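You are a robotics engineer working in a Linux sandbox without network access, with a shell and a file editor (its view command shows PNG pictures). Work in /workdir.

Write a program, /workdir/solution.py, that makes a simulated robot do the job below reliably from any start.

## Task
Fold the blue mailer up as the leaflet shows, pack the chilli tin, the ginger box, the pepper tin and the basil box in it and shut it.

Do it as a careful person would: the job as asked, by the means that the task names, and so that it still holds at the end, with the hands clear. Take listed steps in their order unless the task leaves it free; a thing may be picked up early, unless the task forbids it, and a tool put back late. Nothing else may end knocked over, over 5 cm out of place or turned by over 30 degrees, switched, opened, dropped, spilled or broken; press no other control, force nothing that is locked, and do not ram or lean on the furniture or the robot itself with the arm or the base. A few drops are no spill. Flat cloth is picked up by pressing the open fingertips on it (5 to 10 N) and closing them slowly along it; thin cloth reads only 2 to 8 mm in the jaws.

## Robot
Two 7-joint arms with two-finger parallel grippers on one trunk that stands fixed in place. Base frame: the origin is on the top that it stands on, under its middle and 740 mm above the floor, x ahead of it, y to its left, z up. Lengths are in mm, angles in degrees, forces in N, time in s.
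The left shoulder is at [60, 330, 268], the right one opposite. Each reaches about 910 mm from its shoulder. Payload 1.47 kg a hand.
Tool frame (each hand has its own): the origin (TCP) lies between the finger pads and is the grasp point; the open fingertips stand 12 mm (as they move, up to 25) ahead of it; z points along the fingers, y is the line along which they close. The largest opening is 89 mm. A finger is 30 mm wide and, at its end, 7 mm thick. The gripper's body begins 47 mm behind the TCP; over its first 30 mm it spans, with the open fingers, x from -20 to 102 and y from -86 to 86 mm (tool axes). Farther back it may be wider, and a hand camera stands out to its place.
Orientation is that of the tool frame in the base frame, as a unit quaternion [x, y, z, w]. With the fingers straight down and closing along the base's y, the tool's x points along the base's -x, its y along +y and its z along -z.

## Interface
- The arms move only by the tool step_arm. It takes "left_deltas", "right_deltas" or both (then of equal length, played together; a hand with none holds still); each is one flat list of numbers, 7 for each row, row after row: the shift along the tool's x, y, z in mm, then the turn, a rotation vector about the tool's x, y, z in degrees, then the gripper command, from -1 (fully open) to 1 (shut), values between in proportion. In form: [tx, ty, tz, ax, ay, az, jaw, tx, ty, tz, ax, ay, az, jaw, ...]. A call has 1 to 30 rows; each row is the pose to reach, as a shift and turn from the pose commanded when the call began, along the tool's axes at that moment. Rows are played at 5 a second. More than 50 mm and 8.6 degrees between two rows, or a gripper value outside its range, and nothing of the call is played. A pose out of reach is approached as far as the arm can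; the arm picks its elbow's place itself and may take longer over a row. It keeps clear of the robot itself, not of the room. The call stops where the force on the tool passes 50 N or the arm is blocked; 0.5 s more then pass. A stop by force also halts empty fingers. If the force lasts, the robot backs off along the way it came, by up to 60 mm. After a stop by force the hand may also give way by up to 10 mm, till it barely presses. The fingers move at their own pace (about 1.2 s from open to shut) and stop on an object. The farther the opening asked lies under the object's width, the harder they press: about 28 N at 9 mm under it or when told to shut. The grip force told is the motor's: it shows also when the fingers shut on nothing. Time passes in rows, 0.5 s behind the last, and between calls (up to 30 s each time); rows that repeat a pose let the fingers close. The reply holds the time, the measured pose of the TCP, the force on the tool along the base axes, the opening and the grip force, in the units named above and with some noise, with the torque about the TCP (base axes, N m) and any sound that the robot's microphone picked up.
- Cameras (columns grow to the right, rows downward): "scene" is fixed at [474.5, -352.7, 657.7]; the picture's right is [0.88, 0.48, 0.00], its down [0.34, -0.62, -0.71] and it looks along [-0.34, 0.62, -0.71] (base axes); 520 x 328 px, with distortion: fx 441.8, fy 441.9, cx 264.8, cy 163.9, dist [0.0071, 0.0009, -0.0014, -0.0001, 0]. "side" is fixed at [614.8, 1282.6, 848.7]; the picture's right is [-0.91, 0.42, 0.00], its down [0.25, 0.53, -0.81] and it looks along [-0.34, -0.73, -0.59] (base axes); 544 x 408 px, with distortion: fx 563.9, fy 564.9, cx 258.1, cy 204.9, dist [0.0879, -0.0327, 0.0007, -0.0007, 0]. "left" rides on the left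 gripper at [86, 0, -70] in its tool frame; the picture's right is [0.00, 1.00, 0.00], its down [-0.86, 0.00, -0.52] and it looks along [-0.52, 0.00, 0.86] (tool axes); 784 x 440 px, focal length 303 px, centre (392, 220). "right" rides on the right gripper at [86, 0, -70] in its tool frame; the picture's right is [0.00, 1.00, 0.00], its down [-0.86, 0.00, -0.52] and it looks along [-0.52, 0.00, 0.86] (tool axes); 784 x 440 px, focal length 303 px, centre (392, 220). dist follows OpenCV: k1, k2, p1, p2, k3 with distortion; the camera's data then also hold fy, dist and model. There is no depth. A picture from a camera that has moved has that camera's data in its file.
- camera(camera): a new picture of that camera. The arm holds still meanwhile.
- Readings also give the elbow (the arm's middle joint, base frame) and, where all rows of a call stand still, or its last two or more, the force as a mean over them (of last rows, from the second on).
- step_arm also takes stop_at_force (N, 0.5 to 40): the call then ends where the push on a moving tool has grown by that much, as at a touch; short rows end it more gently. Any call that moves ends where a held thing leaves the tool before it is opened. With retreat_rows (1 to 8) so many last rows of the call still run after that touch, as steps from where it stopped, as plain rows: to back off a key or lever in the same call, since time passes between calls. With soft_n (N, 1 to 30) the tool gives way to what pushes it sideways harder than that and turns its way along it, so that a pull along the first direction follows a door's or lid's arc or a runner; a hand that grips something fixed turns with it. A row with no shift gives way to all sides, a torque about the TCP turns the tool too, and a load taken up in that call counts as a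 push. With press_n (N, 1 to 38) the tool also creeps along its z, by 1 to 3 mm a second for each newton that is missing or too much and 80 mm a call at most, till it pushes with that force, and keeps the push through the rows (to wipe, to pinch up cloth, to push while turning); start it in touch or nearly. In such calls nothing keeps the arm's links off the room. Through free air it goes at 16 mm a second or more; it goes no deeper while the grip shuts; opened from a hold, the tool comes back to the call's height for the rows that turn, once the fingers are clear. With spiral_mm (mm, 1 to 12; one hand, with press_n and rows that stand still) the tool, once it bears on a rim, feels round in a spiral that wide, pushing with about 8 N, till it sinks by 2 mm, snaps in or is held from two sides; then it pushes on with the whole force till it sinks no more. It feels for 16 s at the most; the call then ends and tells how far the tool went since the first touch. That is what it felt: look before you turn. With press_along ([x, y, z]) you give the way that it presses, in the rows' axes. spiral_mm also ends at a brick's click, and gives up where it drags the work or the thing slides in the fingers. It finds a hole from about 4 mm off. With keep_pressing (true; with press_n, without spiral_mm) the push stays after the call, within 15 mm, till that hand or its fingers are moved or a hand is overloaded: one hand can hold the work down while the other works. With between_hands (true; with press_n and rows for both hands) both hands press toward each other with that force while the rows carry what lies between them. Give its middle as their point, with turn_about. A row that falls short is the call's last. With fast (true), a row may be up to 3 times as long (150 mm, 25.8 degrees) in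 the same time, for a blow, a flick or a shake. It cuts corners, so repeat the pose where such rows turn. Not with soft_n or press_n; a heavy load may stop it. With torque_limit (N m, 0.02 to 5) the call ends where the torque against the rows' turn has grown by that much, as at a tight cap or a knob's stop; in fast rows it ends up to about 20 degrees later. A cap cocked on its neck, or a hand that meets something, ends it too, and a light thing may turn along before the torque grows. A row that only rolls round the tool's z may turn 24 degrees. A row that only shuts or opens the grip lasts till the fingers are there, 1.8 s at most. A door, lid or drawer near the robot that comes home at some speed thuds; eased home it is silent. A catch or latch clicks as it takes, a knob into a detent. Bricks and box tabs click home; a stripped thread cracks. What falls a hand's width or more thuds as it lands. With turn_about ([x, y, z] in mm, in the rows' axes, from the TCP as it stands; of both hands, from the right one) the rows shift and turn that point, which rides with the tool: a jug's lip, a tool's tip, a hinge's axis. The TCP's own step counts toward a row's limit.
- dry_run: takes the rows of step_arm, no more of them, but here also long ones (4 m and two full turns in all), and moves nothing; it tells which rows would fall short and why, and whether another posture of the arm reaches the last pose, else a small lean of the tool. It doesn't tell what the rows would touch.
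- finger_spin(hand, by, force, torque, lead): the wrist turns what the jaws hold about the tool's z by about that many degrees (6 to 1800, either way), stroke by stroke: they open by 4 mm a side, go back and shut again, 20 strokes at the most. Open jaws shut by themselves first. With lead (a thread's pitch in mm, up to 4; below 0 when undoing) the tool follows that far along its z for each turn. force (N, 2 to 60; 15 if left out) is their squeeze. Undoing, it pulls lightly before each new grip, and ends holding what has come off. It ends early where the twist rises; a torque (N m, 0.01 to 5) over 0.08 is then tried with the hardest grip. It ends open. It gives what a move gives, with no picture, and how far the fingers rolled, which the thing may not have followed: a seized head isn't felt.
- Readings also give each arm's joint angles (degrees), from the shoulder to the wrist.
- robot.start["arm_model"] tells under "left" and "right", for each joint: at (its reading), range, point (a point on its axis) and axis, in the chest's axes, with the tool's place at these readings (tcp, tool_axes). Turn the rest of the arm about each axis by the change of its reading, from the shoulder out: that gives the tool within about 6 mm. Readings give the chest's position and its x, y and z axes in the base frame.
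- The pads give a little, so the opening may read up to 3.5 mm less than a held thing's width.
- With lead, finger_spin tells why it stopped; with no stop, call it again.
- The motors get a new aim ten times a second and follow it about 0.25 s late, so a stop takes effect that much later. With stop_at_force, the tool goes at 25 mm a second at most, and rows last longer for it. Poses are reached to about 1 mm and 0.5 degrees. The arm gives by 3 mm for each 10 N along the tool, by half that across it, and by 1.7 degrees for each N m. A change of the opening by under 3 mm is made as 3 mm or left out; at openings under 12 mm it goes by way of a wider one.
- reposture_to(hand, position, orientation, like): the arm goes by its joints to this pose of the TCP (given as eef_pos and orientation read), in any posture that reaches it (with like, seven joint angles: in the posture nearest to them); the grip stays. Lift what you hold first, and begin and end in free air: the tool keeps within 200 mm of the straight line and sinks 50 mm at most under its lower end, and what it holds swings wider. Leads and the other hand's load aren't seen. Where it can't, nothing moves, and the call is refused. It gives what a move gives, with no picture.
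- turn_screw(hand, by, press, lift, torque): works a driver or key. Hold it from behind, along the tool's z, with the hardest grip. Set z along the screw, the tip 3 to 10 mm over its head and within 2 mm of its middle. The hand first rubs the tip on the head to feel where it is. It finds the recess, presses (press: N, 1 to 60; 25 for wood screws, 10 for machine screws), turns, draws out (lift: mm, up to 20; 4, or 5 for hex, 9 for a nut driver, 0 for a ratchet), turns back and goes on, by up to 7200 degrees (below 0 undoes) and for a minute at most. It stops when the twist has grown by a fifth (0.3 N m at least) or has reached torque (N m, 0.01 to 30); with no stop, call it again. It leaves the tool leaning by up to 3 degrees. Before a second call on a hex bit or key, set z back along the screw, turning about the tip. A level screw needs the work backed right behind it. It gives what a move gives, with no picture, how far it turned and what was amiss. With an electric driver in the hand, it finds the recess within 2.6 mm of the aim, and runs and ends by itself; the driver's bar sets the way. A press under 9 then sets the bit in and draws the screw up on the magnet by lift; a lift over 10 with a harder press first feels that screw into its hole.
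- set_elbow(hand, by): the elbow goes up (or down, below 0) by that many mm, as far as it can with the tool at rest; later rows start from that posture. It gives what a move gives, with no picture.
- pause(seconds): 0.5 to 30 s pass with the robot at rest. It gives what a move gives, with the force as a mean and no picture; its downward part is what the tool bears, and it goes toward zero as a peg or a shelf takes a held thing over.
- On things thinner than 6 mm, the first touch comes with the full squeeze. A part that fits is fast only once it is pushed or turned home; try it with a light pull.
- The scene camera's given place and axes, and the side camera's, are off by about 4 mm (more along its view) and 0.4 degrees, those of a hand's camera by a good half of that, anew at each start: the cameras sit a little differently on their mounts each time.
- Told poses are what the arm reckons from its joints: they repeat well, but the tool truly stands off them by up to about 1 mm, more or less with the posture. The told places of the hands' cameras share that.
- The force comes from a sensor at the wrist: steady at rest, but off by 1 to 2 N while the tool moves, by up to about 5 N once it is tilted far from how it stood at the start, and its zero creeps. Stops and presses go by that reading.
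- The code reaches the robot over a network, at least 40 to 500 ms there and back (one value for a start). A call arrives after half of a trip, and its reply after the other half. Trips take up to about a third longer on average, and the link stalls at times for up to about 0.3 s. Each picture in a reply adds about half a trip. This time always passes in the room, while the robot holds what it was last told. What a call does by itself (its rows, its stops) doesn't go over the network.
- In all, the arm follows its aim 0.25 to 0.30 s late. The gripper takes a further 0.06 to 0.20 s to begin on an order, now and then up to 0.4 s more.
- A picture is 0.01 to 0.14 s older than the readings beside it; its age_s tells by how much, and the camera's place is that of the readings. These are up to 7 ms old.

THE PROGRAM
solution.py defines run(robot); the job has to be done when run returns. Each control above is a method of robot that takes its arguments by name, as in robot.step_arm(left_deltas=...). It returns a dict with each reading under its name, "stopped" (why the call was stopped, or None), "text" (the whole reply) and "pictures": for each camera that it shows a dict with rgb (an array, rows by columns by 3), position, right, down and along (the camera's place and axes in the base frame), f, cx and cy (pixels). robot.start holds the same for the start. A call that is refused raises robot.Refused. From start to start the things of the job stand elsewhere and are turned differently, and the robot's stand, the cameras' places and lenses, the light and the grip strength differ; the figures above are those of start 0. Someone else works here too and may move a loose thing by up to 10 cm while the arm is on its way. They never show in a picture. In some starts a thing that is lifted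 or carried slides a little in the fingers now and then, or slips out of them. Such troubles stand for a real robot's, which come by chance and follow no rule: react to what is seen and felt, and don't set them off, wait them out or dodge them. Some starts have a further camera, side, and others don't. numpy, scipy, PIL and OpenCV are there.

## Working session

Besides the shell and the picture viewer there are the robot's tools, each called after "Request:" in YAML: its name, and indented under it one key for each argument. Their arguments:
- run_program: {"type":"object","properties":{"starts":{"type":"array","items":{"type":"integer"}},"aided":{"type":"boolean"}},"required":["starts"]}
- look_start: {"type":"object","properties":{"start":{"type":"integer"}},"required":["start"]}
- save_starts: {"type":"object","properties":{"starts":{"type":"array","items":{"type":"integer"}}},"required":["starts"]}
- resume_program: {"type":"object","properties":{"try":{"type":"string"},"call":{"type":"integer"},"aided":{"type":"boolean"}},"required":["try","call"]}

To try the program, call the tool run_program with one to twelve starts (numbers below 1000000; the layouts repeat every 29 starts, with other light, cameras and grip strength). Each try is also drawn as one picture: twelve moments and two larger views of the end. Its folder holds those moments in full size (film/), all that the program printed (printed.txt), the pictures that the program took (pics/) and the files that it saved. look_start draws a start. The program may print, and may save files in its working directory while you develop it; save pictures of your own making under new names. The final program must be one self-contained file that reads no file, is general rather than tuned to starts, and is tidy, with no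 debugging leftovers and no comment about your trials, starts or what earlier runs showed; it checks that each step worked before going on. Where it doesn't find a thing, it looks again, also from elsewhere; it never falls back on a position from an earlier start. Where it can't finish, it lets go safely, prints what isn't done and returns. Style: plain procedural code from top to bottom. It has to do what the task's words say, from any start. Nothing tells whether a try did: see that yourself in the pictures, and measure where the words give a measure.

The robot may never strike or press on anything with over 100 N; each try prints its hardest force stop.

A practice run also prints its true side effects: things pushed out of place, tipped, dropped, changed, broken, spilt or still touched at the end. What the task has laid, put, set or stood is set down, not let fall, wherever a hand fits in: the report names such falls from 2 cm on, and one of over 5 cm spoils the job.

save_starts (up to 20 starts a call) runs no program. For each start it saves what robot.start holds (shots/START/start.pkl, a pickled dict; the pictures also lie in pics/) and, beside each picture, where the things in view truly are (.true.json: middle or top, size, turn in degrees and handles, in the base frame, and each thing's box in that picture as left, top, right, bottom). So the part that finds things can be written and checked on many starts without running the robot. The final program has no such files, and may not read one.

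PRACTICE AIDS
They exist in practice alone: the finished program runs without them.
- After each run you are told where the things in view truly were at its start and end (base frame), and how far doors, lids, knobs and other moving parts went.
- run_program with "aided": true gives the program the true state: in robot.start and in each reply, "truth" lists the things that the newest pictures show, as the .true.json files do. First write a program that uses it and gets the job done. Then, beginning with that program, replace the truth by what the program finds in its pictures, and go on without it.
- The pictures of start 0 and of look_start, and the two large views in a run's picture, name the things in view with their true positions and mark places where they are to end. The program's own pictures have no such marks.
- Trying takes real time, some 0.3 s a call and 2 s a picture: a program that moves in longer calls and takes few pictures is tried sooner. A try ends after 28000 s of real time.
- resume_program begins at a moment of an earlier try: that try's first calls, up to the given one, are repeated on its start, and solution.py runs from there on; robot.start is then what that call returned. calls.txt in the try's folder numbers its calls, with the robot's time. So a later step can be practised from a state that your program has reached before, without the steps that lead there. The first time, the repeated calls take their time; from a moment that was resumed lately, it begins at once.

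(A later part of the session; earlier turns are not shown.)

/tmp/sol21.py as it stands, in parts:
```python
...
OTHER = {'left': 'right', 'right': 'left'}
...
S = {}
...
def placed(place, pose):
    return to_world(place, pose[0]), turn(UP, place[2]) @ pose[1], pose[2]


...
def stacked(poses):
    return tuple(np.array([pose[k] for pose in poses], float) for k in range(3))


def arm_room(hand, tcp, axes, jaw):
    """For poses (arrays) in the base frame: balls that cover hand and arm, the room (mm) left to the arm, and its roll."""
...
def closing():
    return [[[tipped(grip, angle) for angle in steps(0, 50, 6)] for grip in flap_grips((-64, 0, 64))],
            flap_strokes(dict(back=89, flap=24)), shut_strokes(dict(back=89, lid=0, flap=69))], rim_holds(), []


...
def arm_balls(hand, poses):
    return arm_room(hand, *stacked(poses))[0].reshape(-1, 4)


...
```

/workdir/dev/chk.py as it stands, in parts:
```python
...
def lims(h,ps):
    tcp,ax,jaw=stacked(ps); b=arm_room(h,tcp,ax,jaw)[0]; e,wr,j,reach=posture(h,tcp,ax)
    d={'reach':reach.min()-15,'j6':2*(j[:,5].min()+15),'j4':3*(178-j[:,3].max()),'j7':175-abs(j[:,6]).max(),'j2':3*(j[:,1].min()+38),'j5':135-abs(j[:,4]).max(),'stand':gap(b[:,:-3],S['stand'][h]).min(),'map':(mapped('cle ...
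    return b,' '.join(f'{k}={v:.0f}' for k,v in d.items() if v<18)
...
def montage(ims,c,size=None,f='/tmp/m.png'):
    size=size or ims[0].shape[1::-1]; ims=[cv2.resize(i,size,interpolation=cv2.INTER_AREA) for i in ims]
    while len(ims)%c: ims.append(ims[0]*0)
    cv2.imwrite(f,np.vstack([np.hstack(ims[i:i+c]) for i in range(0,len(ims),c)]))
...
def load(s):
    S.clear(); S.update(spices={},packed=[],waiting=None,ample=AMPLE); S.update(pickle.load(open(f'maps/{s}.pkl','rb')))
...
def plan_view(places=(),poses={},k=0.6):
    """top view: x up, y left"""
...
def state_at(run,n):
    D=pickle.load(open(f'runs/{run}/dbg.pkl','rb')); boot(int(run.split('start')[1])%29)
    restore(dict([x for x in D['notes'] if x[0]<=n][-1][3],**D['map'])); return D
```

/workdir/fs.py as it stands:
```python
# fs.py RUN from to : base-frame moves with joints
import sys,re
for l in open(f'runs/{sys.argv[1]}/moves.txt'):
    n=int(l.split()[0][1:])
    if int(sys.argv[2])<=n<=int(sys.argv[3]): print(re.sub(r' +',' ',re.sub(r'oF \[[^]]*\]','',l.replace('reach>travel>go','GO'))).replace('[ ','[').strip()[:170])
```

View /tmp/m.png

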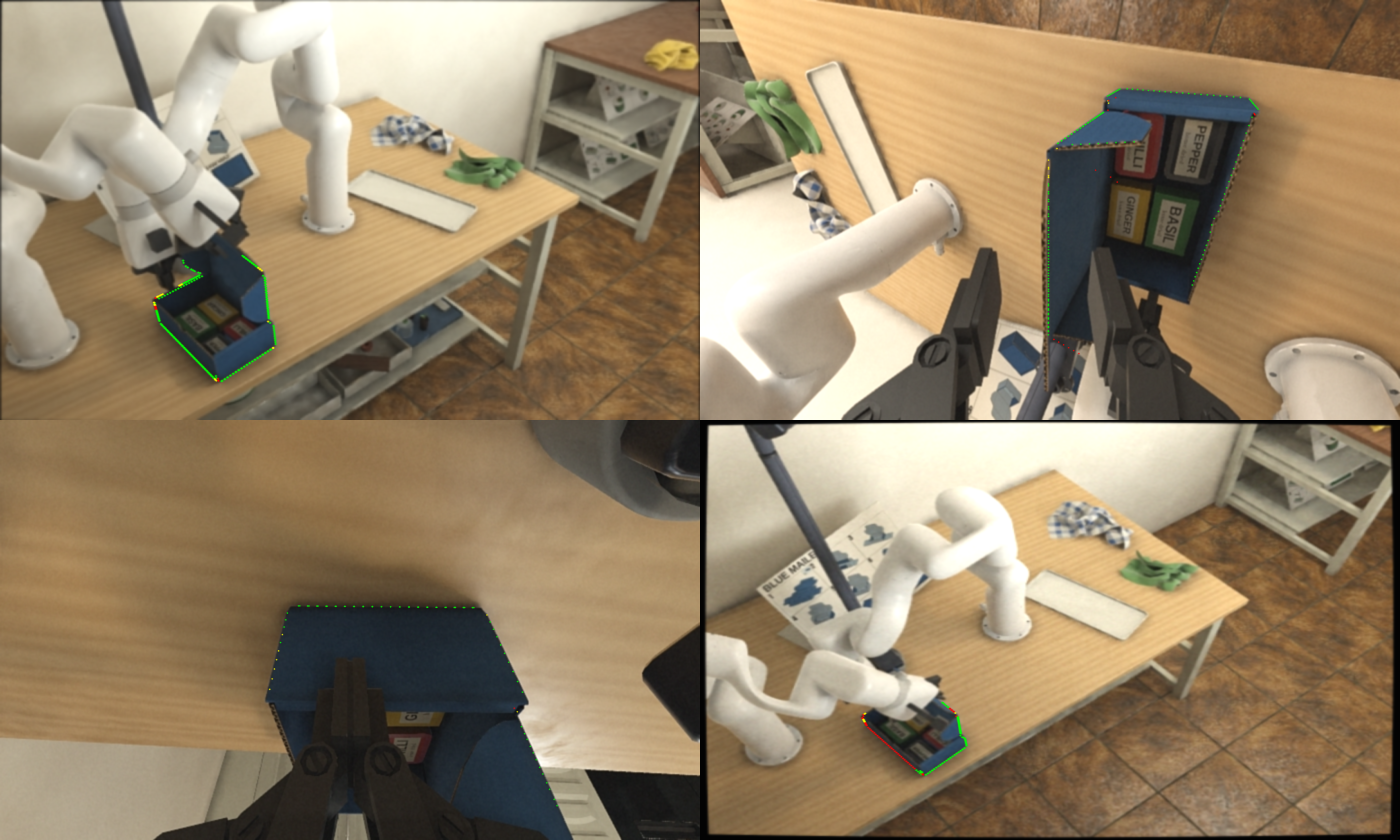

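```bash
cd /workdir && awk '/^== [0-9]+ .*tip_flap/{on=1} on' runs/069_start15/log.txt | cut -c1-190 | head -32; python fs.py 069_start15 760 773 | cut -c1-200; python - <<'E'
import pickle
D=pickle.load(open('runs/069_start15/dbg.pkl','rb')); last=None
for i,e in enumerate(D['sees']):
    t=e['truth'].get('white parts tray')
    if t and (t['centre'],t['yaw'])!=last: last=(t['centre'],t['yaw']); print(i,e['n'],e['step'],last,e['got'][0].round())
E
```

```text
== 689 t=1190 cpu=163 tip_flap 
   way 7221 5555 29 17 3 [ 237.8  -37.6 2172.3] 167
   route right -4 [115.3 112.1 345. ] [222.1 -13.6 345. ] [ 349.2 -309.8  345. ] [ 407.  -175.4  345. ]
## 701 see64 t=1217 [ 258.3  -16.7 2152.4] [-0.7 -0.7  0.4] s0.7 668/716    
## 710 see65 t=1229 [ 258.1  -19.  2152.8] [-0.9 -1.   0.8] s1.0 638/689    
## 715 see66 t=1234 [ 237.1  -37.8 2172.2] [-0.9 -1.8  0.2] s1.1 633/688    
   plan 14 right (array([-119. ,  -22. ,   86.3]), 180) [4 2 0]
   route left 12 [ 185.2 -137.7  295. ] [161.9 -50.8 295. ] [111.4   4.2 295. ] [125.4 -84.7 295. ]
## 726 see67 t=1251 [ 236.6  -36.3 2171.4] [-1.4 -0.3 -0.6] s0.8 715/737    
## 735 see68 t=1260 [ 236.6  -36.4 2171.6] [-1.4 -0.4 -0.4] s0.8 701/725    
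   route right 4 [ 407.  -175.4  220. ] [ 439.  -303.5  220. ] [398.8 -61.6 280. ] [286.6  38.2 280. ]
## 743 see69 t=1272 [ 236.8  -36.6 2171.9] [-1.2 -0.6 -0.1] s0.7 645/679    
## 752 see70 t=1284 [ 236.9  -37.3 2171.9] [-0.1 -1.3 -0.1] s0.9 682/715    flap=24/25
== 752 t=1284 cpu=173 fold_flap 
## 760 see71 t=1302 [ 237.1  -37.4 2172. ] [ 0.1 -1.4 -0. ] s0.6 712/756    lid=1/1 flap=68/69
== 760 t=1302 cpu=176 shut_lid 
   refused right it found no way there; nothing moved [382.8  64.3 -16.8   0.   -0.  -52.3] [49.2, -21.4, 9.0, 129.5, 3.4, 71.5, -45.3]
shut lid: the right arm fell short
   route left -14 [123.5 -78.1 230. ] [97.7 87.9 78. ] [283.7 230.3  78. ] [407.  175.4 220. ]
   refused left it found no way there; nothing moved [ 245.   -24.  -190.     0.    -0.   -69.8] [88.2, -27.2, 2.6, 170.2, -19.2, 41.5, -108.3]
== 773 t=1345 cpu=194 shut_lid 1
## 777 see72 t=1345 [ 228.8   -2.  2154.9] [-1.2 -3.   0.9] s0.9 647/695    front=91/90 back=89/90 lid=28/28 flap=67/66 rfe=91 rbe=84/90 rw=84/85 ro=88/90 rt=90/80 ri=90/99 lfe=91 lbe=90 lw=
   way 7838 5971 63 17 3 [ 228.8  -42.  2174.9] 216
## 785 see73 t=1376 [ 233.6   19.5 2150.5] [-1.4 -0.5  0.5] s1.0 582/682    flap=68/89
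shut lid: the mailer has moved
== 791 t=1387 cpu=217 shut_lid 2
## 795 see74 t=1387 [ 234.1   21.4 2148.7] [-0.9 -1.6 -0.3] s0.7 738/774    front=90/90 back=89/90 lid=28/27 flap=70/69 rfe=91 rbe=85/90 rw=84/85 ro=89/90 rt=90/80 ri=90/99 lfe=91 lbe=90 lw=
   way 8106 6102 66 19 5 [ 234.1  -58.6 2168.7] 241
## 802 see75 t=1418 [ 236.1   35.9 2147.9] [-1.9 -0.1 -0.1] s0.9 489/636    back=96/90 lid=35/52 flap=70/105
shut lid: the fingers have no hold on the front
== 813 t=1438 cpu=241 shut_lid 3
## 817 see76 t=1438 [ 250.3   83.8 2142.9] [-0.7 -1.2 -0.1] s0.6 732/773    front=89/90 back=91/91 lid=43/43 flap=70/69 rfe=91 rbe=86/90 rw=88/88 ro=90/90 rt=90/80 ri=90/99 lfe=91 lbe=90 lw=
#762 t=1308 r GO tip [1.8 50.9 229.9] F [0.3 0.3 0.1] op 49.9 [39 -19 21 130 7 67 36]
#763 t=1310 r tip [1.8 50.9 229.8] F [0.4 0. -0.1] op 49.9 [39 -19 21 130 7 67 36]
#764 t=1312 r tip [4.7 35.1 215.7] F [-0.1 0.5 0.1] op 56.9 [38 -16 24 130 1 69 40]
#765 t=1313 l let_go tip [-114.3 -16.2 79.8] F [0.4 -0.8 0.1] op 0.0 g23 [83 2 3 137 -20 44 -67]
#766 t=1315 l rise tip [-113.3 -16. 144.4] F [-0.3 -0.9 0.3] op 0.0 g22 [24 -10 61 133 -5 53 -80]
#767 t=1334 l watch>go tip [-113.6 -15.6 204.4] F [0.3 -1.2 0.4] op 0.0 g22 [15 -26 65 127 10 64 -95]
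#768 t=1337 l watch>go>swing tip [-104.7 152. 53.6] F [0.3 -1. 0.6] op 0.0 g23 [88 -27 2 170 -19 41 -108]
#770 t=1341 l watch>go tip [210.5 172.8 195. ] F [-0.2 -1. 0.4] op 0.0 g22 [22 -16 1 135 0 61 20]
#771 t=1342 r watch>go tip [3.8 34.5 272.1] F [0.3 0.3 -0.2] op 56.9 [38 -18 23 122 2 78 39]
#772 t=1344 r watch>go>swing tip [113.5 -95.5 272.4] F [0.2 0.4 0.4] op 56.9 [34 -19 1 125 0 74 21]
#773 t=1345 r watch>go tip [113.2 -94.7 197.4] F [0.1 0.2 0.4] op 56.9 [33 -16 2 135 0 61 21]
0 34 survey ([162.0, 166.0, 6.0], -91.0) [ 225. -252.   83.]
53 579 pack ([162.0, 170.0, 6.0], -91.0) [ 237.  -35. 1813.]
79 836 shut_lid ([171.0, 266.0, 6.0], -92.0) [ 247.  128. 2159.]
```

```bash
cd /workdir && cat dev/plan.py; for d in runs/06[79]_start*; do echo -n "$(basename $d): "; awk '/^== /{st=$5} /^   plan/{printf "%s:%s ", substr(st,1,7), $2}' $d/log.txt | sed 's/raise_//g; s/fold_//g; s/roll_/R/g; s/pack/p/g; s/crease_/c/'; echo; done | cut -c1-200
```

```text
# ---------------------------------------------------------------- where to work
# A task is (jobs, holds, rising): each job is a list of strokes that would do it, holds are the poses in which the other hand
# could hold the mailer meanwhile, and rising names the panels that need free air over them.

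SPACING = np.array([20.0, 20.0, 10.0])
AMPLE, REGRIP, PUSH = 12, 14, 25
BLANK_MIDDLE = np.array([0.0, 72.0, 0.0])
FLOOR_CORNERS = np.array([[u, v, 0.0] for u in (-100, 100) for v in (-60, 60)])


def poses_at(places, poses):
    tcp, axes, jaw = stacked(poses)
    return points_at(places, tcp), Rotation.from_rotvec(np.radians(places[:, 2:]) * UP).as_matrix()[:, None] @ axes, jaw


def from_feet(points):
    """How far points lie from the stand's pole and the arms' bases. Flat card slides under these."""
    return np.min([np.hypot(points[..., 0] - foot[0], points[..., 1] - foot[1]) for foot in (POLE_BALLS[0], *S['shoulder'].values())], 0) - 70


def task_ways(places, task, worker):
    """For each place: the room that the best way of doing a task leaves, and the numbers of its hold and its strokes."""
    (jobs, holds, rising), count = task, len(places)
    samples = [stroke[k] for job in jobs for stroke in job for k in np.linspace(0, len(stroke) - 1, 6).round().astype(int)]
    balls, room, roll = arm_room(worker, *poses_at(places, samples))
    room = room.reshape(count, -1, 6).min(2) - 200 * (abs(np.diff(roll.reshape(count, -1, 6))).max(2) > 180)
    panels = points_at(places, mailer_points(S['angles'], ['floor'] + rising))
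    rooms = [room[:, :, None], mapped('table', points_at(places, FLOOR_CORNERS)).min(1)[:, None, None] + 12,
             np.minimum(from_feet(panels), mapped('clear', panels)).min(1)[:, None, None] + 12]
    if holds:
        poses = poses_at(places, holds)
        held, held_room, _ = arm_room(OTHER[worker], *poses)
        held_room = np.minimum(held_room, over_table(poses[0]) - 20)
        apart, hopeful = np.zeros(room.shape + (len(holds),)), np.minimum(room.max(1), held_room.max(1)) > -20
        apart[hopeful] = gap(balls[hopeful, :, None], held[hopeful, None]).reshape(-1, room.shape[1], 6, len(holds)).min(2)
        rooms += [apart, held_room[:, None]]
    cost = sum(np.exp(-np.clip(part, -300, 300) / 8) for part in rooms)
    costs = np.split(cost, np.cumsum([len(job) for job in jobs])[:-1], 1)
    change = [0.2 * (distance(aimed(OTHER[worker]), pose) > 16) for pose in holds] or 0
    hold = (np.mean([part.min(1) for part in costs], 0) + change).argmin(1)
    costs = [part[np.arange(count), :, hold] for part in costs]
    return -8 * np.log(np.max([part.min(1) for part in costs], 0)), hold, np.array([part.argmin(1) for part in costs]).T


def best_way(place, task, workers):
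    """The best way of doing a task at a place: its room, its worker, its hold and the numbers of its strokes."""
    ways = {worker: [part[0] for part in task_ways(place[None], task, worker)] for worker in workers}
    worker = max(workers, key=lambda hand: ways[hand][0] + 30 * bool(S['hold'][OTHER[hand]] and ways[hand][0] > S['ample']))
    return ways[worker][0], worker, task[1][ways[worker][1]] if task[1] else None, ways[worker][2]


def shortfall(places, task, workers):
    """For each place, what the lack of room for a task counts, in steps of the mailer's way."""
    room = np.max([task_ways(places, task, worker)[0] for worker in workers], 0)
    return np.interp(room, [-300, -12, 0, S['ample'], S['ample'] + 10], [3000, 500, 150, 12, 0])


def crowding(places):
    """For each place: what the mailer's nearness to other things counts, and how many of its points meet one or tip it off the table."""
    frames = world_frames((0, 0, 0), S['angles'])
    outline = carried(frames, EDGE_PANEL, EDGE_POINT)[EDGE_CUT][::4]
    points = points_at(places, outline)
    feet = from_feet(points)
    clear = np.minimum(mapped('clear', points), np.where(outline[:, 2] > 8, feet, 999))
    depth = mapped('table', points_at(places, np.array([outline.mean(0), [0, 0, 0]]))).min(1)
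    toll = np.maximum(25 - clear.min(1), 0) / 10 + np.maximum(-feet.min(1), 0) / 100
    return toll, np.sum(clear < 0, 1) + np.maximum(50 - depth, 0)


def pushes():
    """For each way of pushing the flat blank by its edge: the grips for it, and the places, in the blank's frame, that it goes through."""
    contacts = [((u, -124), 90) for u in (-130, -80, -40, 40, 80, 130)] + [((u, 300.5), 270) for u in (-50, 0, 50)]
    for s in SIDES:
        contacts += [((s * u, v), 90 + 90 * s) for u, v in ((156.5, -88), (234, -35), (234, 35), (156.5, 84), (145.5, 197), (87, 266))]
        contacts += [((s * 212, end * 56.6), 180 + 90 * end) for end in SIDES]
    for (u, v), way in contacts:
        inward = turn(UP, way)[:, 0]
        rate = np.cross([u, v, 0] - BLANK_MIDDLE, inward)[2] / 145
        path, spot = [], BLANK_MIDDLE
        for yaw in np.degrees(5 * rate / 145 / np.hypot(1, rate)) * np.arange(23):
            path.append(spot - turn(UP, yaw) @ BLANK_MIDDLE + yaw * UP)
            spot = spot + turn(UP, yaw) @ inward * 5 / np.hypot(1, rate)
        for end in (8, 15, 23):
            yield [touching([u, v, 1], inward, camera) for camera in (0, 90, 180, 270)], np.array(path[:end])


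def plan_pushes(task):
    """The fewest pushes, each a hand, a grip and some places, that bring the flat blank to a place with room for a task."""
    places, plans, seen, best = S['place'][None], [[]], set(), (np.inf, [])
    for depth in range(12):
        tolls, clashes = crowding(places)
        totals = PUSH * depth + 4 * tolls + np.hstack([shortfall(places[k:k + 32], task, HANDS) for k in range(0, len(places), 32)])
        if totals.min() < best[0]:
            best = totals.min(), plans[totals.argmin()]
        longer = []
        for grips, path in pushes() if best[0] > PUSH * (depth + 1.5) else ():
            paths = points_at(places, path) + places[:, None] * UP
            cells = [tuple(cell) for cell in np.round(paths[:, -1] / SPACING) % [999, 999, 36]]
            ks = np.flatnonzero([cell not in seen for cell in cells])
            if len(ks):
                rooms = np.min([np.hstack([arm_room(hand, *poses_at(paths[ks, end], grips))[1] for hand in HANDS]) for end in (0, -1)], 0)
                free = np.maximum(crowding(paths[ks, -1])[1], crowding(paths[ks, len(path) // 2])[1]) <= clashes[ks]
                for k, room in zip(ks[free], rooms[free]):
                    if room.max() > 4 + 4 * bool(depth) and cells[k] not in seen:
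                        seen.add(cells[k])
                        longer.append(plans[k] + [(HANDS[room.argmax() // 4], grips[room.argmax() % 4], paths[k])])
        print('   pushes', depth, len(places), round(totals.min()), places[totals.argmin()], round(time.process_time()))  # DEV
        if not longer:
            break
        places, plans = np.array([plan[-1][2][-1] for plan in longer]), longer
    return best[1]


def cheapest_ways(cells, tolls, able, held):
    """For each cell that can be reached from (0, 0, 0), cheapest first: the cost, the cell before it and the grips (bits) for the last leg."""
    number = {cell: k for k, cell in enumerate(map(tuple, cells.tolist()))}
    moves = [(*step.tolist(), np.linalg.norm(step * [1, 1, 1.2])) for step in np.argwhere(np.ones((3, 3, 3))) - 1 if step.any()]
    cells, heap, found = list(number), [(0, number[0, 0, 0], None, held)], {}
    while heap:
        cost, k, before, grips = heapq.heappop(heap)
        if k not in found:
            found[k], (x, y, yaw) = (cost, before, grips), cells[k]
            for dx, dy, dyaw, length in moves:
                n = number.get((x + dx, y + dy, (yaw + dyaw) % 36))
                usable = n is not None and n not in found and able[k] & able[n]
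                if usable:
                    heapq.heappush(heap, (cost + length * (1 + tolls[n]) + REGRIP * (not usable & grips), n, k, usable & grips or usable))
    return found


def plan_carry(tasks, workers):
    """The first leg, a hand, a grip on the front wall and some places, of the mailer's way to a better place for some tasks."""
    cells, grips = np.argwhere(np.ones((61, 91, 36))) - [30, 45, 0], front_grips()
    places = S['place'] + cells * SPACING
    cells = cells[(abs(places[:, 0] - 380) < 320) & (abs(places[:, 1]) < 520) & (mapped('table', places * [1, 1, 0]) > 10) | ~cells.any(1)]
    tolls, clashes = np.hstack([crowding(S['place'] + part * SPACING) for part in np.array_split(cells, 40)])
    free = clashes <= clashes[~cells.any(1)]
    cells, tolls = cells[free], (tolls + 3 * clashes)[free]
    places, holders = S['place'] + cells * SPACING, [(hand, grip) for hand in HANDS for grip in grips]
    rooms = np.vstack([np.hstack([arm_room(hand, *poses_at(places[k:k + 64], grips))[1] for hand in HANDS]) for k in range(0, len(places), 64)])
    held = sum(1 << k for k, (hand, grip) in enumerate(holders) if holding(hand, 'front', grip))
    able = [sum(1 << int(k) for k in np.flatnonzero(row > 10 * cell.any())) for row, cell in zip(rooms, cells)]
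    found = cheapest_ways(cells, tolls, able, held)
    order, best = list(found), (np.inf, None)
    for first in range(0, len(order), 16):
        ks = np.array(order[first:first + 16])
        totals = [found[k][0] + 3 * (k != order[0]) for k in ks] + 4 * tolls[ks]
        for n, task in enumerate(tasks):
            ks, totals = ks[totals < best[0]], totals[totals < best[0]]
            if len(ks):
                totals += np.minimum(shortfall(places[ks], task, HANDS if n else workers), 2 * REGRIP if n else np.inf)
        best = min([best, *zip(totals, ks)])
    way = [best[1]]
    while way[0] != order[0]:
        way.insert(0, found[way[0]][1])
    print('   way', len(cells), len(order), round(best[0]), round(found[best[1]][0]), len(way), places[way[-1]], round(time.process_time()))  # DEV
    if len(way) == 1:
        return []
    end = 1
    while end + 1 < len(way) and found[way[end]][2] & found[way[end + 1]][2]:
        end += 1
    _, worker, hold, choice = best_way(places[way[-1]], tasks[0], workers)
    next_grips = {worker: tasks[0][0][0][choice[0]][0], OTHER[worker]: hold or grips[0]}
    k = max((k for k in range(len(holders)) if found[way[end]][2] >> k & 1),
            key=lambda k: min(rooms[way[:end + 1], k].min(), 50) * (1 + 5 * (distance(holders[k][1], next_grips[holders[k][0]]) < 1)))
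    return [(*holders[k], places[way[:end + 1]])]


067_start1: f:27 c:33 f:22 b:39 ea:16 s:21 ea:20 Rfi:14 s:23 Rse:23 p:56 p:56 p:66 p:66 wi:19 wi:17 tip_fla:14 
067_start10: f:20 c:17 f:16 b:13 ea:17 s:19 ea:20 Rfi:22 s:19 Rse:23 p:27 p:27 p:37 p:37 wi:16 wi:12 wi:27 tip_fla:15 
067_start11: 
067_start15: f:13 c:18 f:17 b:8 b:8 ea:14 s:3 ea:16 Rfi:21 s:12 Rse:23 p:18 p:19 p:39 p:38 
067_start20: 
067_start24: f:36 c:22 f:13 b:20 ea:19 s:15 ea:24 Rfi:23 s:22 Rse:28 p:37 p:37 p:27 p:28 wi:27 wi:32 tip_fla:15 
067_start27: f:18 c:48 f:34 b:21 ea:14 s:24 ea:19 Rfi:26 s:19 Rse:22 p:23 
067_start28: f:6 f:6 f:2 
067_start3: f:11 c:39 f:20 b:17 ea:15 s:14 ea:22 Rfi:28 Rfi:24 Rfi:24 s:21 Rse:31 p:14 p:14 p:34 p:34 wi:20 wi:25 tip_fla:15 
067_start4: f:18 f:19 c:44 f:24 b:15 ea:14 s:16 ea:24 Rfi:28 s:25 Rse:27 p:18 p:18 p:16 p:16 wi:24 wi:23 tip_fla:12 
067_start5: f:15 f:24 c:30 f:17 b:23 ea:14 s:23 ea:20 Rfi:16 s:15 Rse:14 p:17 p:17 p:27 p:27 wi:19 wi:22 tip_fla:13 
067_start6: f:9 f:10 c:30 f:17 b:21 ea:16 s:25 ea:14 Rfi:23 s:13 Rse:20 p:27 p:27 p:37 p:37 p:37 wi:22 wi:22 wi:26 tip_fla:14 
069_start11: f:6 c:3 f:8 b:-21 b:-16 b:-15 b:-15 b:-15 
069_start12: f:14 c:38 f:26 b:17 ea:22 s:20 ea:25 Rfi:28 s:25 Rse:32 p:20 p:19 p:15 p:15 wi:23 wi:14 tip_fla:14 
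069_start13: f:28 c:43 f:22 b:26 b:45 ea:12 ea:12 s:15 ea:21 Rfi:28 s:26 Rse:29 p:23 p:22 p:20 p:19 wi:21 wi:25 tip_fla:17 
069_start14: f:21 c:31 f:25 b:28 ea:23 s:24 ea:23 Rfi:32 s:14 Rse:29 p:52 p:52 p:53 p:54 wi:18 wi:22 tip_fla:14 
069_start15: f:11 c:18 f:16 b:12 ea:16 s:4 ea:15 Rfi:17 s:15 Rse:24 p:37 p:19 p:20 p:26 wi:23 wi:13 tip_fla:14 
069_start16: f:27 c:34 f:22 b:12 ea:17 s:14 ea:20 Rfi:18 s:32 Rse:35 p:47 p:47 p:47 p:47 wi:21 wi:19 tip_fla:11 
069_start17: f:12 c:20 f:15 b:14 ea:14 s:25 ea:14 Rfi:15 s:23 Rse:28 p:37 p:37 p:37 p:37 wi:23 wi:13 tip_fla:15 shut_li:15 shut_li:15 shut_li:15 shut_li:15 
069_start18: f:28 c:31 f:23 f:15 b:33 b:34 ea:14 s:18 ea:23 Rfi:27 s:25 Rse:29 p:18 p:17 p:17 p:12 p:42 wi:17 wi:27 tip_fla:14 
069_start20: f:9 c:18 f:24 b:20 ea:22 s:20 ea:13 Rfi:15 s:18 Rse:25 p:29 p:29 p:36 p:36 wi:19 wi:18 tip_fla:11 
069_start27: f:18 c:26 f:26 b:17 ea:18 s:17 ea:19 Rfi:29 s:22 Rse:22 p:41 p:51 p:58 p:36 wi:14 wi:22 tip_fla:17 
069_start28: f:-24 f:-24 f:-24 f:-24 
069_start9: f:22 c:43 f:24 b:24 ea:16 s:21 ea:19 Rfi:12 s:23 Rse:25 p:57 p:66 p:66 p:66 wi:21 wi:21 tip_fla:14 
```

```bash
cd /workdir && export OMP_NUM_THREADS=1 OPENBLAS_NUM_THREADS=1; sed -n 1,52p dev/chk.py | cut -c1-230; ls runs/069_start15/film | head -20; grep -n "" runs/069_start15/calls.txt | sed -n 760,768p | cut -c1-300
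```

```text
import sys; sys.path.insert(0,'.'); sys.path.insert(0,'dev')
import tr,types,time,os
import build; build.write(f'/tmp/sol{os.getpid()%50}.py'); exec(compile(open(f'/tmp/sol{os.getpid()%50}.py').read(),f'/tmp/sol{os.getpid()%50}.py','exec'))
def boxd(P,lo,hi):
    d=np.maximum(np.array(lo)-P,P-np.array(hi)); return np.linalg.norm(np.maximum(d,0),axis=1)+np.minimum(d.max(1),0)
def segd(P,a,b,r,hx):
    a,b=np.array(a,float),np.array(b,float); Q=P[:,1:]; t=np.clip((Q-a)@(b-a)/((b-a)@(b-a)),0,1); d=np.c_[np.linalg.norm(Q-a-t[:,None]*(b-a),axis=1)-r,abs(P[:,0])-hx]
    return np.linalg.norm(np.maximum(d,0),axis=1)+np.minimum(d.max(1),0)
def handd(pose,P):
    P=(P-pose[0])@pose[1]; w=pose[2]/2; t=tip_length(pose[2]); Q=P.copy(); Q[:,1]=abs(Q[:,1])
    ey,ez=np.interp(2*w,[0,50,89],[45,67,81]),np.interp(2*w,[0,50,89],[-41,-51,-67])
    return {'tip':boxd(Q,[-15,w,t-9],[15,w+6.5,t]),'finger':boxd(Q,[-15.5,w,t-46],[15.5,w+13,t-9]),
      'link':np.minimum(np.minimum(segd(Q,(w+9,t-47),(w+20,t-59),6,14),segd(Q,(w+20,t-59),(ey,ez),6,8)),segd(Q,(w+9,t-47),(14,-50),6,14)),
      'body':boxd(Q,[-22,-47,-150],[27,47,-52])-5,'bbox':boxd(Q,[-57,-17,-121],[-30,17,-80]),'cam':boxd(Q,[76,-21,-98],[111,21,-63]),
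      'wrist':np.where(P[:,2]<-130,np.hypot(P[:,0],P[:,1])-48,999)}
def panel_pts(angles,names=None):
    F=panel_frames(angles); out={}
    for n,(_,_,_,o) in PANELS.items():
        o=np.array(o,float); pts=[a+(b-a)*k for a,b in zip(o,np.roll(o,-1,0)) for k in np.linspace(0,1,int(np.linalg.norm(b-a)/3)+2)]
        c=o.astype(np.float32)
        pts+=[(u,v) for u in np.arange(o[:,0].min(),o[:,0].max(),6) for v in np.arange(o[:,1].min(),o[:,1].max(),6) if cv2.pointPolygonTest(c,(float(u),float(v)),False)>0]
        out[n]=np.c_[np.array(pts),np.full(len(pts),1.5)]@F[n][0].T+F[n][1]
    return out
def check(pose,angles,lim=5,tag=''):
    o=[]
    for n,P in panel_pts(angles).items():
        for k,d in handd(pose,P).items():
            if d.min()-1.5<lim: o.append(f'{n}/{k}:{d.min()-1.5:.0f}')
    print(tag,pose[0]+pose[1][:,2]*tip_length(pose[2]),' '.join(o))
def lims(h,ps):
    tcp,ax,jaw=stacked(ps); b=arm_room(h,tcp,ax,jaw)[0]; e,wr,j,reach=posture(h,tcp,ax)
    d={'reach':reach.min()-15,'j6':2*(j[:,5].min()+15),'j4':3*(178-j[:,3].max()),'j7':175-abs(j[:,6]).max(),'j2':3*(j[:,1].min()+38),'j5':135-abs(j[:,4]).max(),'stand':gap(b[:,:-3],S['stand'][h]).min(),'map':(mapped('clear',b)-b[.
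    return b,' '.join(f'{k}={v:.0f}' for k,v in d.items() if v<18)
def why(place,task,workers=HANDS):
    room,w,hold,ch=best_way(np.array(place,float),task,workers); out=f'{room:.0f} {w[0]}'
    if hold: H,t=lims(OTHER[w],[placed(place,hold)]); out+=f' hold {hold[0][:2]} {heading(hold[1][:,0]):.0f} {t}'
    for job,k in zip(task[0],ch):
        st=job[k]; B,t=lims(w,[placed(place,p) for p in st]); out+=f' | st {st[0][0][0]:.0f} {heading(st[0][1][:,0]):.0f} {t}'
        if hold: a,b=B[:,:,None],H[:,None]; D=np.linalg.norm(a[...,:3]-b[...,:3],axis=-1)-a[...,3]-b[...,3]; out+=f' gap {D.min():.0f} {[int(i) for i in np.unravel_index(D.argmin(),D.shape)]}'
    return out
def draw(view,place,angles,reach=3,scale=1):
    im=np.uint8(np.clip(view['rgb'][...,::-1]*1.25,0,255)).copy(); im=cv2.resize(im,None,fx=scale,fy=scale)
    ks,_,px,n=edges_in(view,world_frames(place,angles)); o=edge_offsets(view,px,n,reach)
    for p,d in zip(px,o): cv2.circle(im,tuple(np.int32(((p+.5)*scale-.5)*16)),16,(0,255,0) if abs(d)<1.2 else (0,255,255) if abs(d)<99 else (0,0,255),-1,16,4)
    return im
def montage(ims,c,size=None,f='/tmp/m.png'):
    size=size or ims[0].shape[1::-1]; ims=[cv2.resize(i,size,interpolation=cv2.INTER_AREA) for i in ims]
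    while len(ims)%c: ims.append(ims[0]*0)
    cv2.imwrite(f,np.vstack([np.hstack(ims[i:i+c]) for i in range(0,len(ims),c)]))
def boot(s):
    begin(types.SimpleNamespace(start=tr.start(s))); return [prepared(n,p) for n,p in S['reply']['pictures'].items()]
import pickle,glob,os
00_0s.png
01_151s.png
02_432s.png
03_620s.png
04_827s.png
05_976s.png
06_1143s.png
07_1234s.png
08_1285s.png
09_1377s.png
10_1467s.png
11_1508s.png
760:760 1303.6 s camera
761:761 1308.5 s step_arm
762:762 1309.5 s step_arm
763:763 1311.9 s step_arm
764:764 1313.3 s step_arm
765:765 1315.4 s step_arm
766:766 1334.3 s step_arm
767:767 1336.8 s reposture_to
768:768 1341.2 s step_arm
```

```bash
cd /workdir && export OMP_NUM_THREADS=1 OPENBLAS_NUM_THREADS=1; cat > /tmp/a.py <<'E'
exec(open('dev/chk.py').read())
for run in ['069_start15','069_start17','069_start9','069_start13','069_start14','069_start20','069_start27','067_start24','067_start1','067_start5']:
    D=pickle.load(open(f'runs/{run}/dbg.pkl','rb')); n=[x[0] for x in D['notes'] if x[1]=='shut_lid'][0]
    state_at(run,n); hand,ch=S['closing']; H=arm_balls(OTHER[hand],[S['aim'][OTHER[hand]]]); out=[]
    for job,k in zip(closing()[0],ch):
        B=arm_room(hand,*stacked([placed(S['place'],p) for p in job[k]]))[0]
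        Dm=np.linalg.norm(B[:,:,None,:3]-H[None,None,:,:3],axis=-1)-B[:,:,None,3]-H[:,3]
        Dm[:,:11,:11]=999
        out.append((round(float(Dm.min())),[int(i) for i in np.unravel_index(Dm.argmin(),Dm.shape)]))
    print(run,S['place']%[9999,9999,360]-[0,0,0],hand,ch,out,lims(OTHER[hand],[S['aim'][OTHER[hand]]])[1])
E
python /tmp/a.py
```

```text
069_start15 [ 237.1 9961.6   12. ] right [4 2 0] [(74, [0, 14, 15]), (48, [0, 5, 14]), (23, [2, 8, 14])] 
069_start17 [ 235.8 9936.     6.3] right [4 2 0] [(87, [0, 14, 15]), (54, [0, 5, 14]), (29, [2, 8, 14])] 
069_start9 [339.9  29.3 273.4] left [0 0 1] [(58, [9, 9, 11]), (78, [13, 2, 11]), (48, [21, 8, 11])] 
069_start13 [263.5  61.8 173.7] left [1 0 1] [(88, [6, 15, 13]), (59, [0, 4, 14]), (26, [26, 14, 13])] 
069_start14 [339.2  85.9 194.5] left [1 0 1] [(97, [7, 14, 13]), (74, [17, 14, 13]), (40, [26, 14, 13])] 
069_start20 [ 320.  9981.   269.7] right [5 2 0] [(57, [9, 9, 11]), (77, [13, 3, 11]), (48, [21, 8, 11])] 
069_start27 [ 470.4 9768.1   95.9] right [1 1 1] [(117, [9, 8, 11]), (78, [14, 3, 11]), (49, [20, 8, 11])] 
067_start24 [ 238.4 9960.6  333.1] left [0 1 1] [(30, [8, 13, 16]), (50, [5, 9, 15]), (-10, [25, 13, 15])] 
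067_start1 [ 268.1 9993.4  337.6] left [0 0 1] [(21, [8, 13, 16]), (52, [11, 6, 14]), (-14, [25, 13, 15])] 
067_start5 [230.9  45.4 204.9] right [4 3 0] [(25, [8, 13, 16]), (46, [4, 9, 15]), (-11, [24, 13, 15])] 
```

View /workdir/runs/069_start15/film/08_1285s.png

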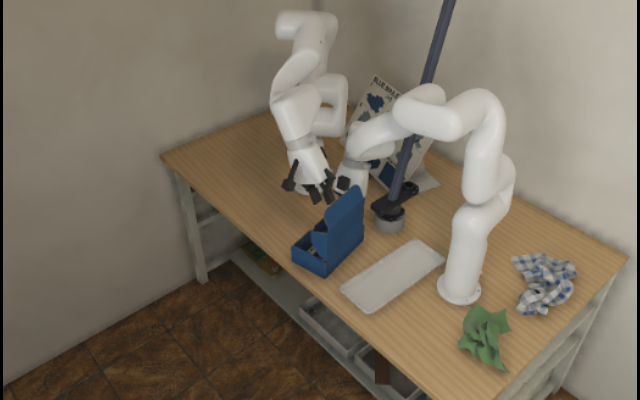

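```bash
cd /workdir && export OMP_NUM_THREADS=1 OPENBLAS_NUM_THREADS=1; grep -v "^## \|route" runs/069_start28/log.txt | cut -c1-150 | head -40; python fs.py 069_start28 33 64 | cut -c1-160 | tail -22; cat > /tmp/a.py <<'E'
exec(open('dev/chk.py').read())
ims=[]
for run,n in (('069_start28',33),('069_start11',337)):
    D=state_at(run,n); pl=[S['place'].copy(),D['sees'][-1]['got'][0]]
    ims.append(plan_view(pl,{},0.5))
    ims.append(cv2.resize(cv2.imread(sorted(glob.glob(f'runs/{run}/film/*.png'))[-1]),(700,500)))
montage(ims,2)
E
python /tmp/a.py
```

```text
== 0 t=0 cpu=0 survey 
   {'chi': [158, -550], 'gin': [233, -521], 'pep': [305, -492], 'bas': [381, -463]}
== 33 t=50 cpu=20 raise_front 
   pushes 0 1 832 [ 147.8 -128.6  -75.5] 20
   pushes 1 11 668 [126.  -86.8 -47.1] 21
   pushes 2 74 182 [ 196.9 -166.3 -126.7] 22
   pushes 3 403 384 [ 167.2 -155.6 -131.2] 24
   pushes 4 956 203 [ 223.1 -152.9 -127.1] 29
   pushes 5 1038 127 [ 193.1 -108.4   51.1] 30
raise front: the left arm fell short
== 64 t=145 cpu=34 raise_front 1
   pushes 0 1 688 [119.3 -81.9 -49.3] 42
   pushes 1 15 620 [  98.8 -108.4  -44.8] 42
   pushes 2 124 654 [ 140.5 -170.9 -106.1] 43
   pushes 3 442 232 [159.8  50.4  18. ] 46
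   pushes 4 849 248 [163.7  31.9  18. ] 50
   pushes 5 796 183 [154.5 -53.5  44. ] 53
   pushes 6 736 174 [199.   17.8  66.9] 54
   pushes 0 1 1023 [138.9 -41.3  -3.2] 56
   pushes 1 20 230 [159.4  45.4  25.8] 56
   pushes 2 129 202 [156.5  73.8  35. ] 57
   pushes 3 269 161 [184.8  81.3  54.3] 59
   pushes 4 320 137 [218.1 208.2  89.6] 59
   pushes 0 1 679 [130.4  33.3  30. ] 63
   pushes 1 5 734 [110.3  60.8  26.3] 64
   pushes 2 11 724 [130.9  33.5  30. ] 64
   pushes 3 14 659 [118.3  79.3  29.7] 64
   pushes 4 7 914 [90.  32.5 22.2] 65
   pushes 5 1 1008 [ 50.  -80.   -9.1] 65
   pushes 0 1 779 [123.2 -10.7  12.1] 68
   pushes 1 11 665 [126.3  46.3  30.6] 68
   pushes 2 27 152 [185.5  87.8  55.4] 69
   pushes 3 31 142 [219.9 236.   99.4] 69
   pushes 4 79 128 [241.  209.8  99.1] 69
   pushes 0 1 696 [128.7  32.6  30.1] 71
   pushes 1 5 749 [108.5  60.1  26.4] 72
   pushes 2 11 744 [116.8  50.   20.6] 72
   pushes 3 12 664 [118.5  77.4  29.4] 73
   pushes 4 7 907 [93.9 -6.7 11.5] 73
   pushes 0 1 615 [123.2  59.8  28.1] 77
#39 t=87 r prepare>push>touch_table>GO tip [166.7 197.1 21.2] F [-0.1 -0.4 -0.2] op 0.0 g22 [13 -3 1 156 0 26 -89]
#40 t=90 r prepare>push>touch_table tip [166.5 197.3 -0.4] F [0.1 -0. 0.4] op 0.0 g22 stopped in row 8 (right hand): force [13 1 1 157 0 21 -89]
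#41 t=95 r prepare>push tip [0.4 238.4 -0.5] F [0.3 -0.3 0. ] op 0.0 g22 [25 12 12 141 -6 26 -88]
#42 t=97 r prepare>push tip [166.4 196.8 19.2] F [0.2 -0.4 0. ] op 0.0 g22 [24 9 13 141 -4 29 -91]
#43 t=98 r prepare>push>rise tip [166.7 196.7 144. ] F [0.2 -0.6 -0.5] op 0.0 g22 [23 -7 14 135 2 51 -96]
#48 t=103 r prepare>push>make_way>watch>go>swing tip [306.5 174.8 144.8] F [-0.5 -0.2 0.1] op 0.0 g21 [13 -6 4 134 0 52 -95]
#49 t=106 r prepare>push>make_way>watch>go>swing tip [481. -19.8 195.1] F [-0.1 -0.2 0. ] op 0.0 g21 [-18 -16 -1 135 0 61 -7]
#50 t=108 r prepare>push>make_way>watch>go>swing tip [396.1 82.4 194.7] F [0. -0.4 0. ] op 0.0 g22 [0 -17 0 135 0 60 -8]
#51 t=110 r prepare>push>make_way>watch>go tip [397.6 81.9 194.8] F [0. -0.3 0. ] op 0.0 g22 [0 -16 0 135 0 60 -8]
#52 t=113 r prepare>push>touch_table>reach>travel>make_way>watch>go tip [449.7 -199.2 194.5] F [0. -0.4 -0.2] op 0.0 g22 [-25 -36 -19 148 -12 66 -10]
#53 t=115 l prepare>push>touch_table>GO tip [21.3 368.2 319.9] F [0.2 -0.1 -0.3] op 0.0 g21 [25 -15 2 113 0 81 134]
#54 t=117 l prepare>push>touch_table>GO>swing tip [-63.1 335.6 320.1] F [-0.3 -0. 0.1] op 0.0 g20 [26 -32 1 127 0 85 134]
#55 t=124 l prepare>push>touch_table>GO>swing tip [132.2 -28.3 319.6] F [0. 0. -0.2] op 0.0 g21 [72 14 5 80 -1 85 -151]
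#56 t=126 l prepare>push>touch_table>GO>swing tip [212.4 -70.1 320.1] F [-0.3 0.1 -0.2] op 0.0 g20 [74 44 5 33 -4 102 -151]
#57 t=128 l prepare>push>touch_table>GO tip [212.5 -69.7 205.4] F [-0.1 -0.1 -0.2] op 0.0 g21 [74 34 3 69 -2 76 -151]
#58 t=132 l watch>go tip [212.1 -69.1 318.6] F [-0.1 0.1 -0.2] op 0.0 g20 [75 43 4 35 -3 101 -151]
#59 t=134 l watch>go>swing tip [132.9 -28.3 320. ] F [-0.1 -0.2 -0.2] op 0.0 g21 [71 14 6 80 -1 85 -151]
#60 t=139 l watch>go>swing tip [-121.1 399.2 320.2] F [-0.2 -0.1 -0.1] op 0.0 g20 [11 -36 0 130 0 86 8]
#61 t=140 l watch>go>swing tip [-48.5 453.7 319.6] F [-0.2 -0.2 -0.3] op 0.0 g21 [11 -18 0 116 0 82 8]
#62 t=142 l watch>go tip [-48.9 453.9 195.4] F [-0.3 -0.2 0.1] op 0.0 g20 [10 -16 1 135 0 61 8]
#63 t=144 r watch>go>swing tip [397. 83.5 194.8] F [-0.6 -0.1 0.2] op 0.0 g21 [0 -16 0 135 0 61 -7]
#64 t=145 r watch>go tip [397.1 82. 194.9] F [-0.1 -0.2 0.1] op 0.0 g21 [0 -16 0 135 0 61 -7]
```

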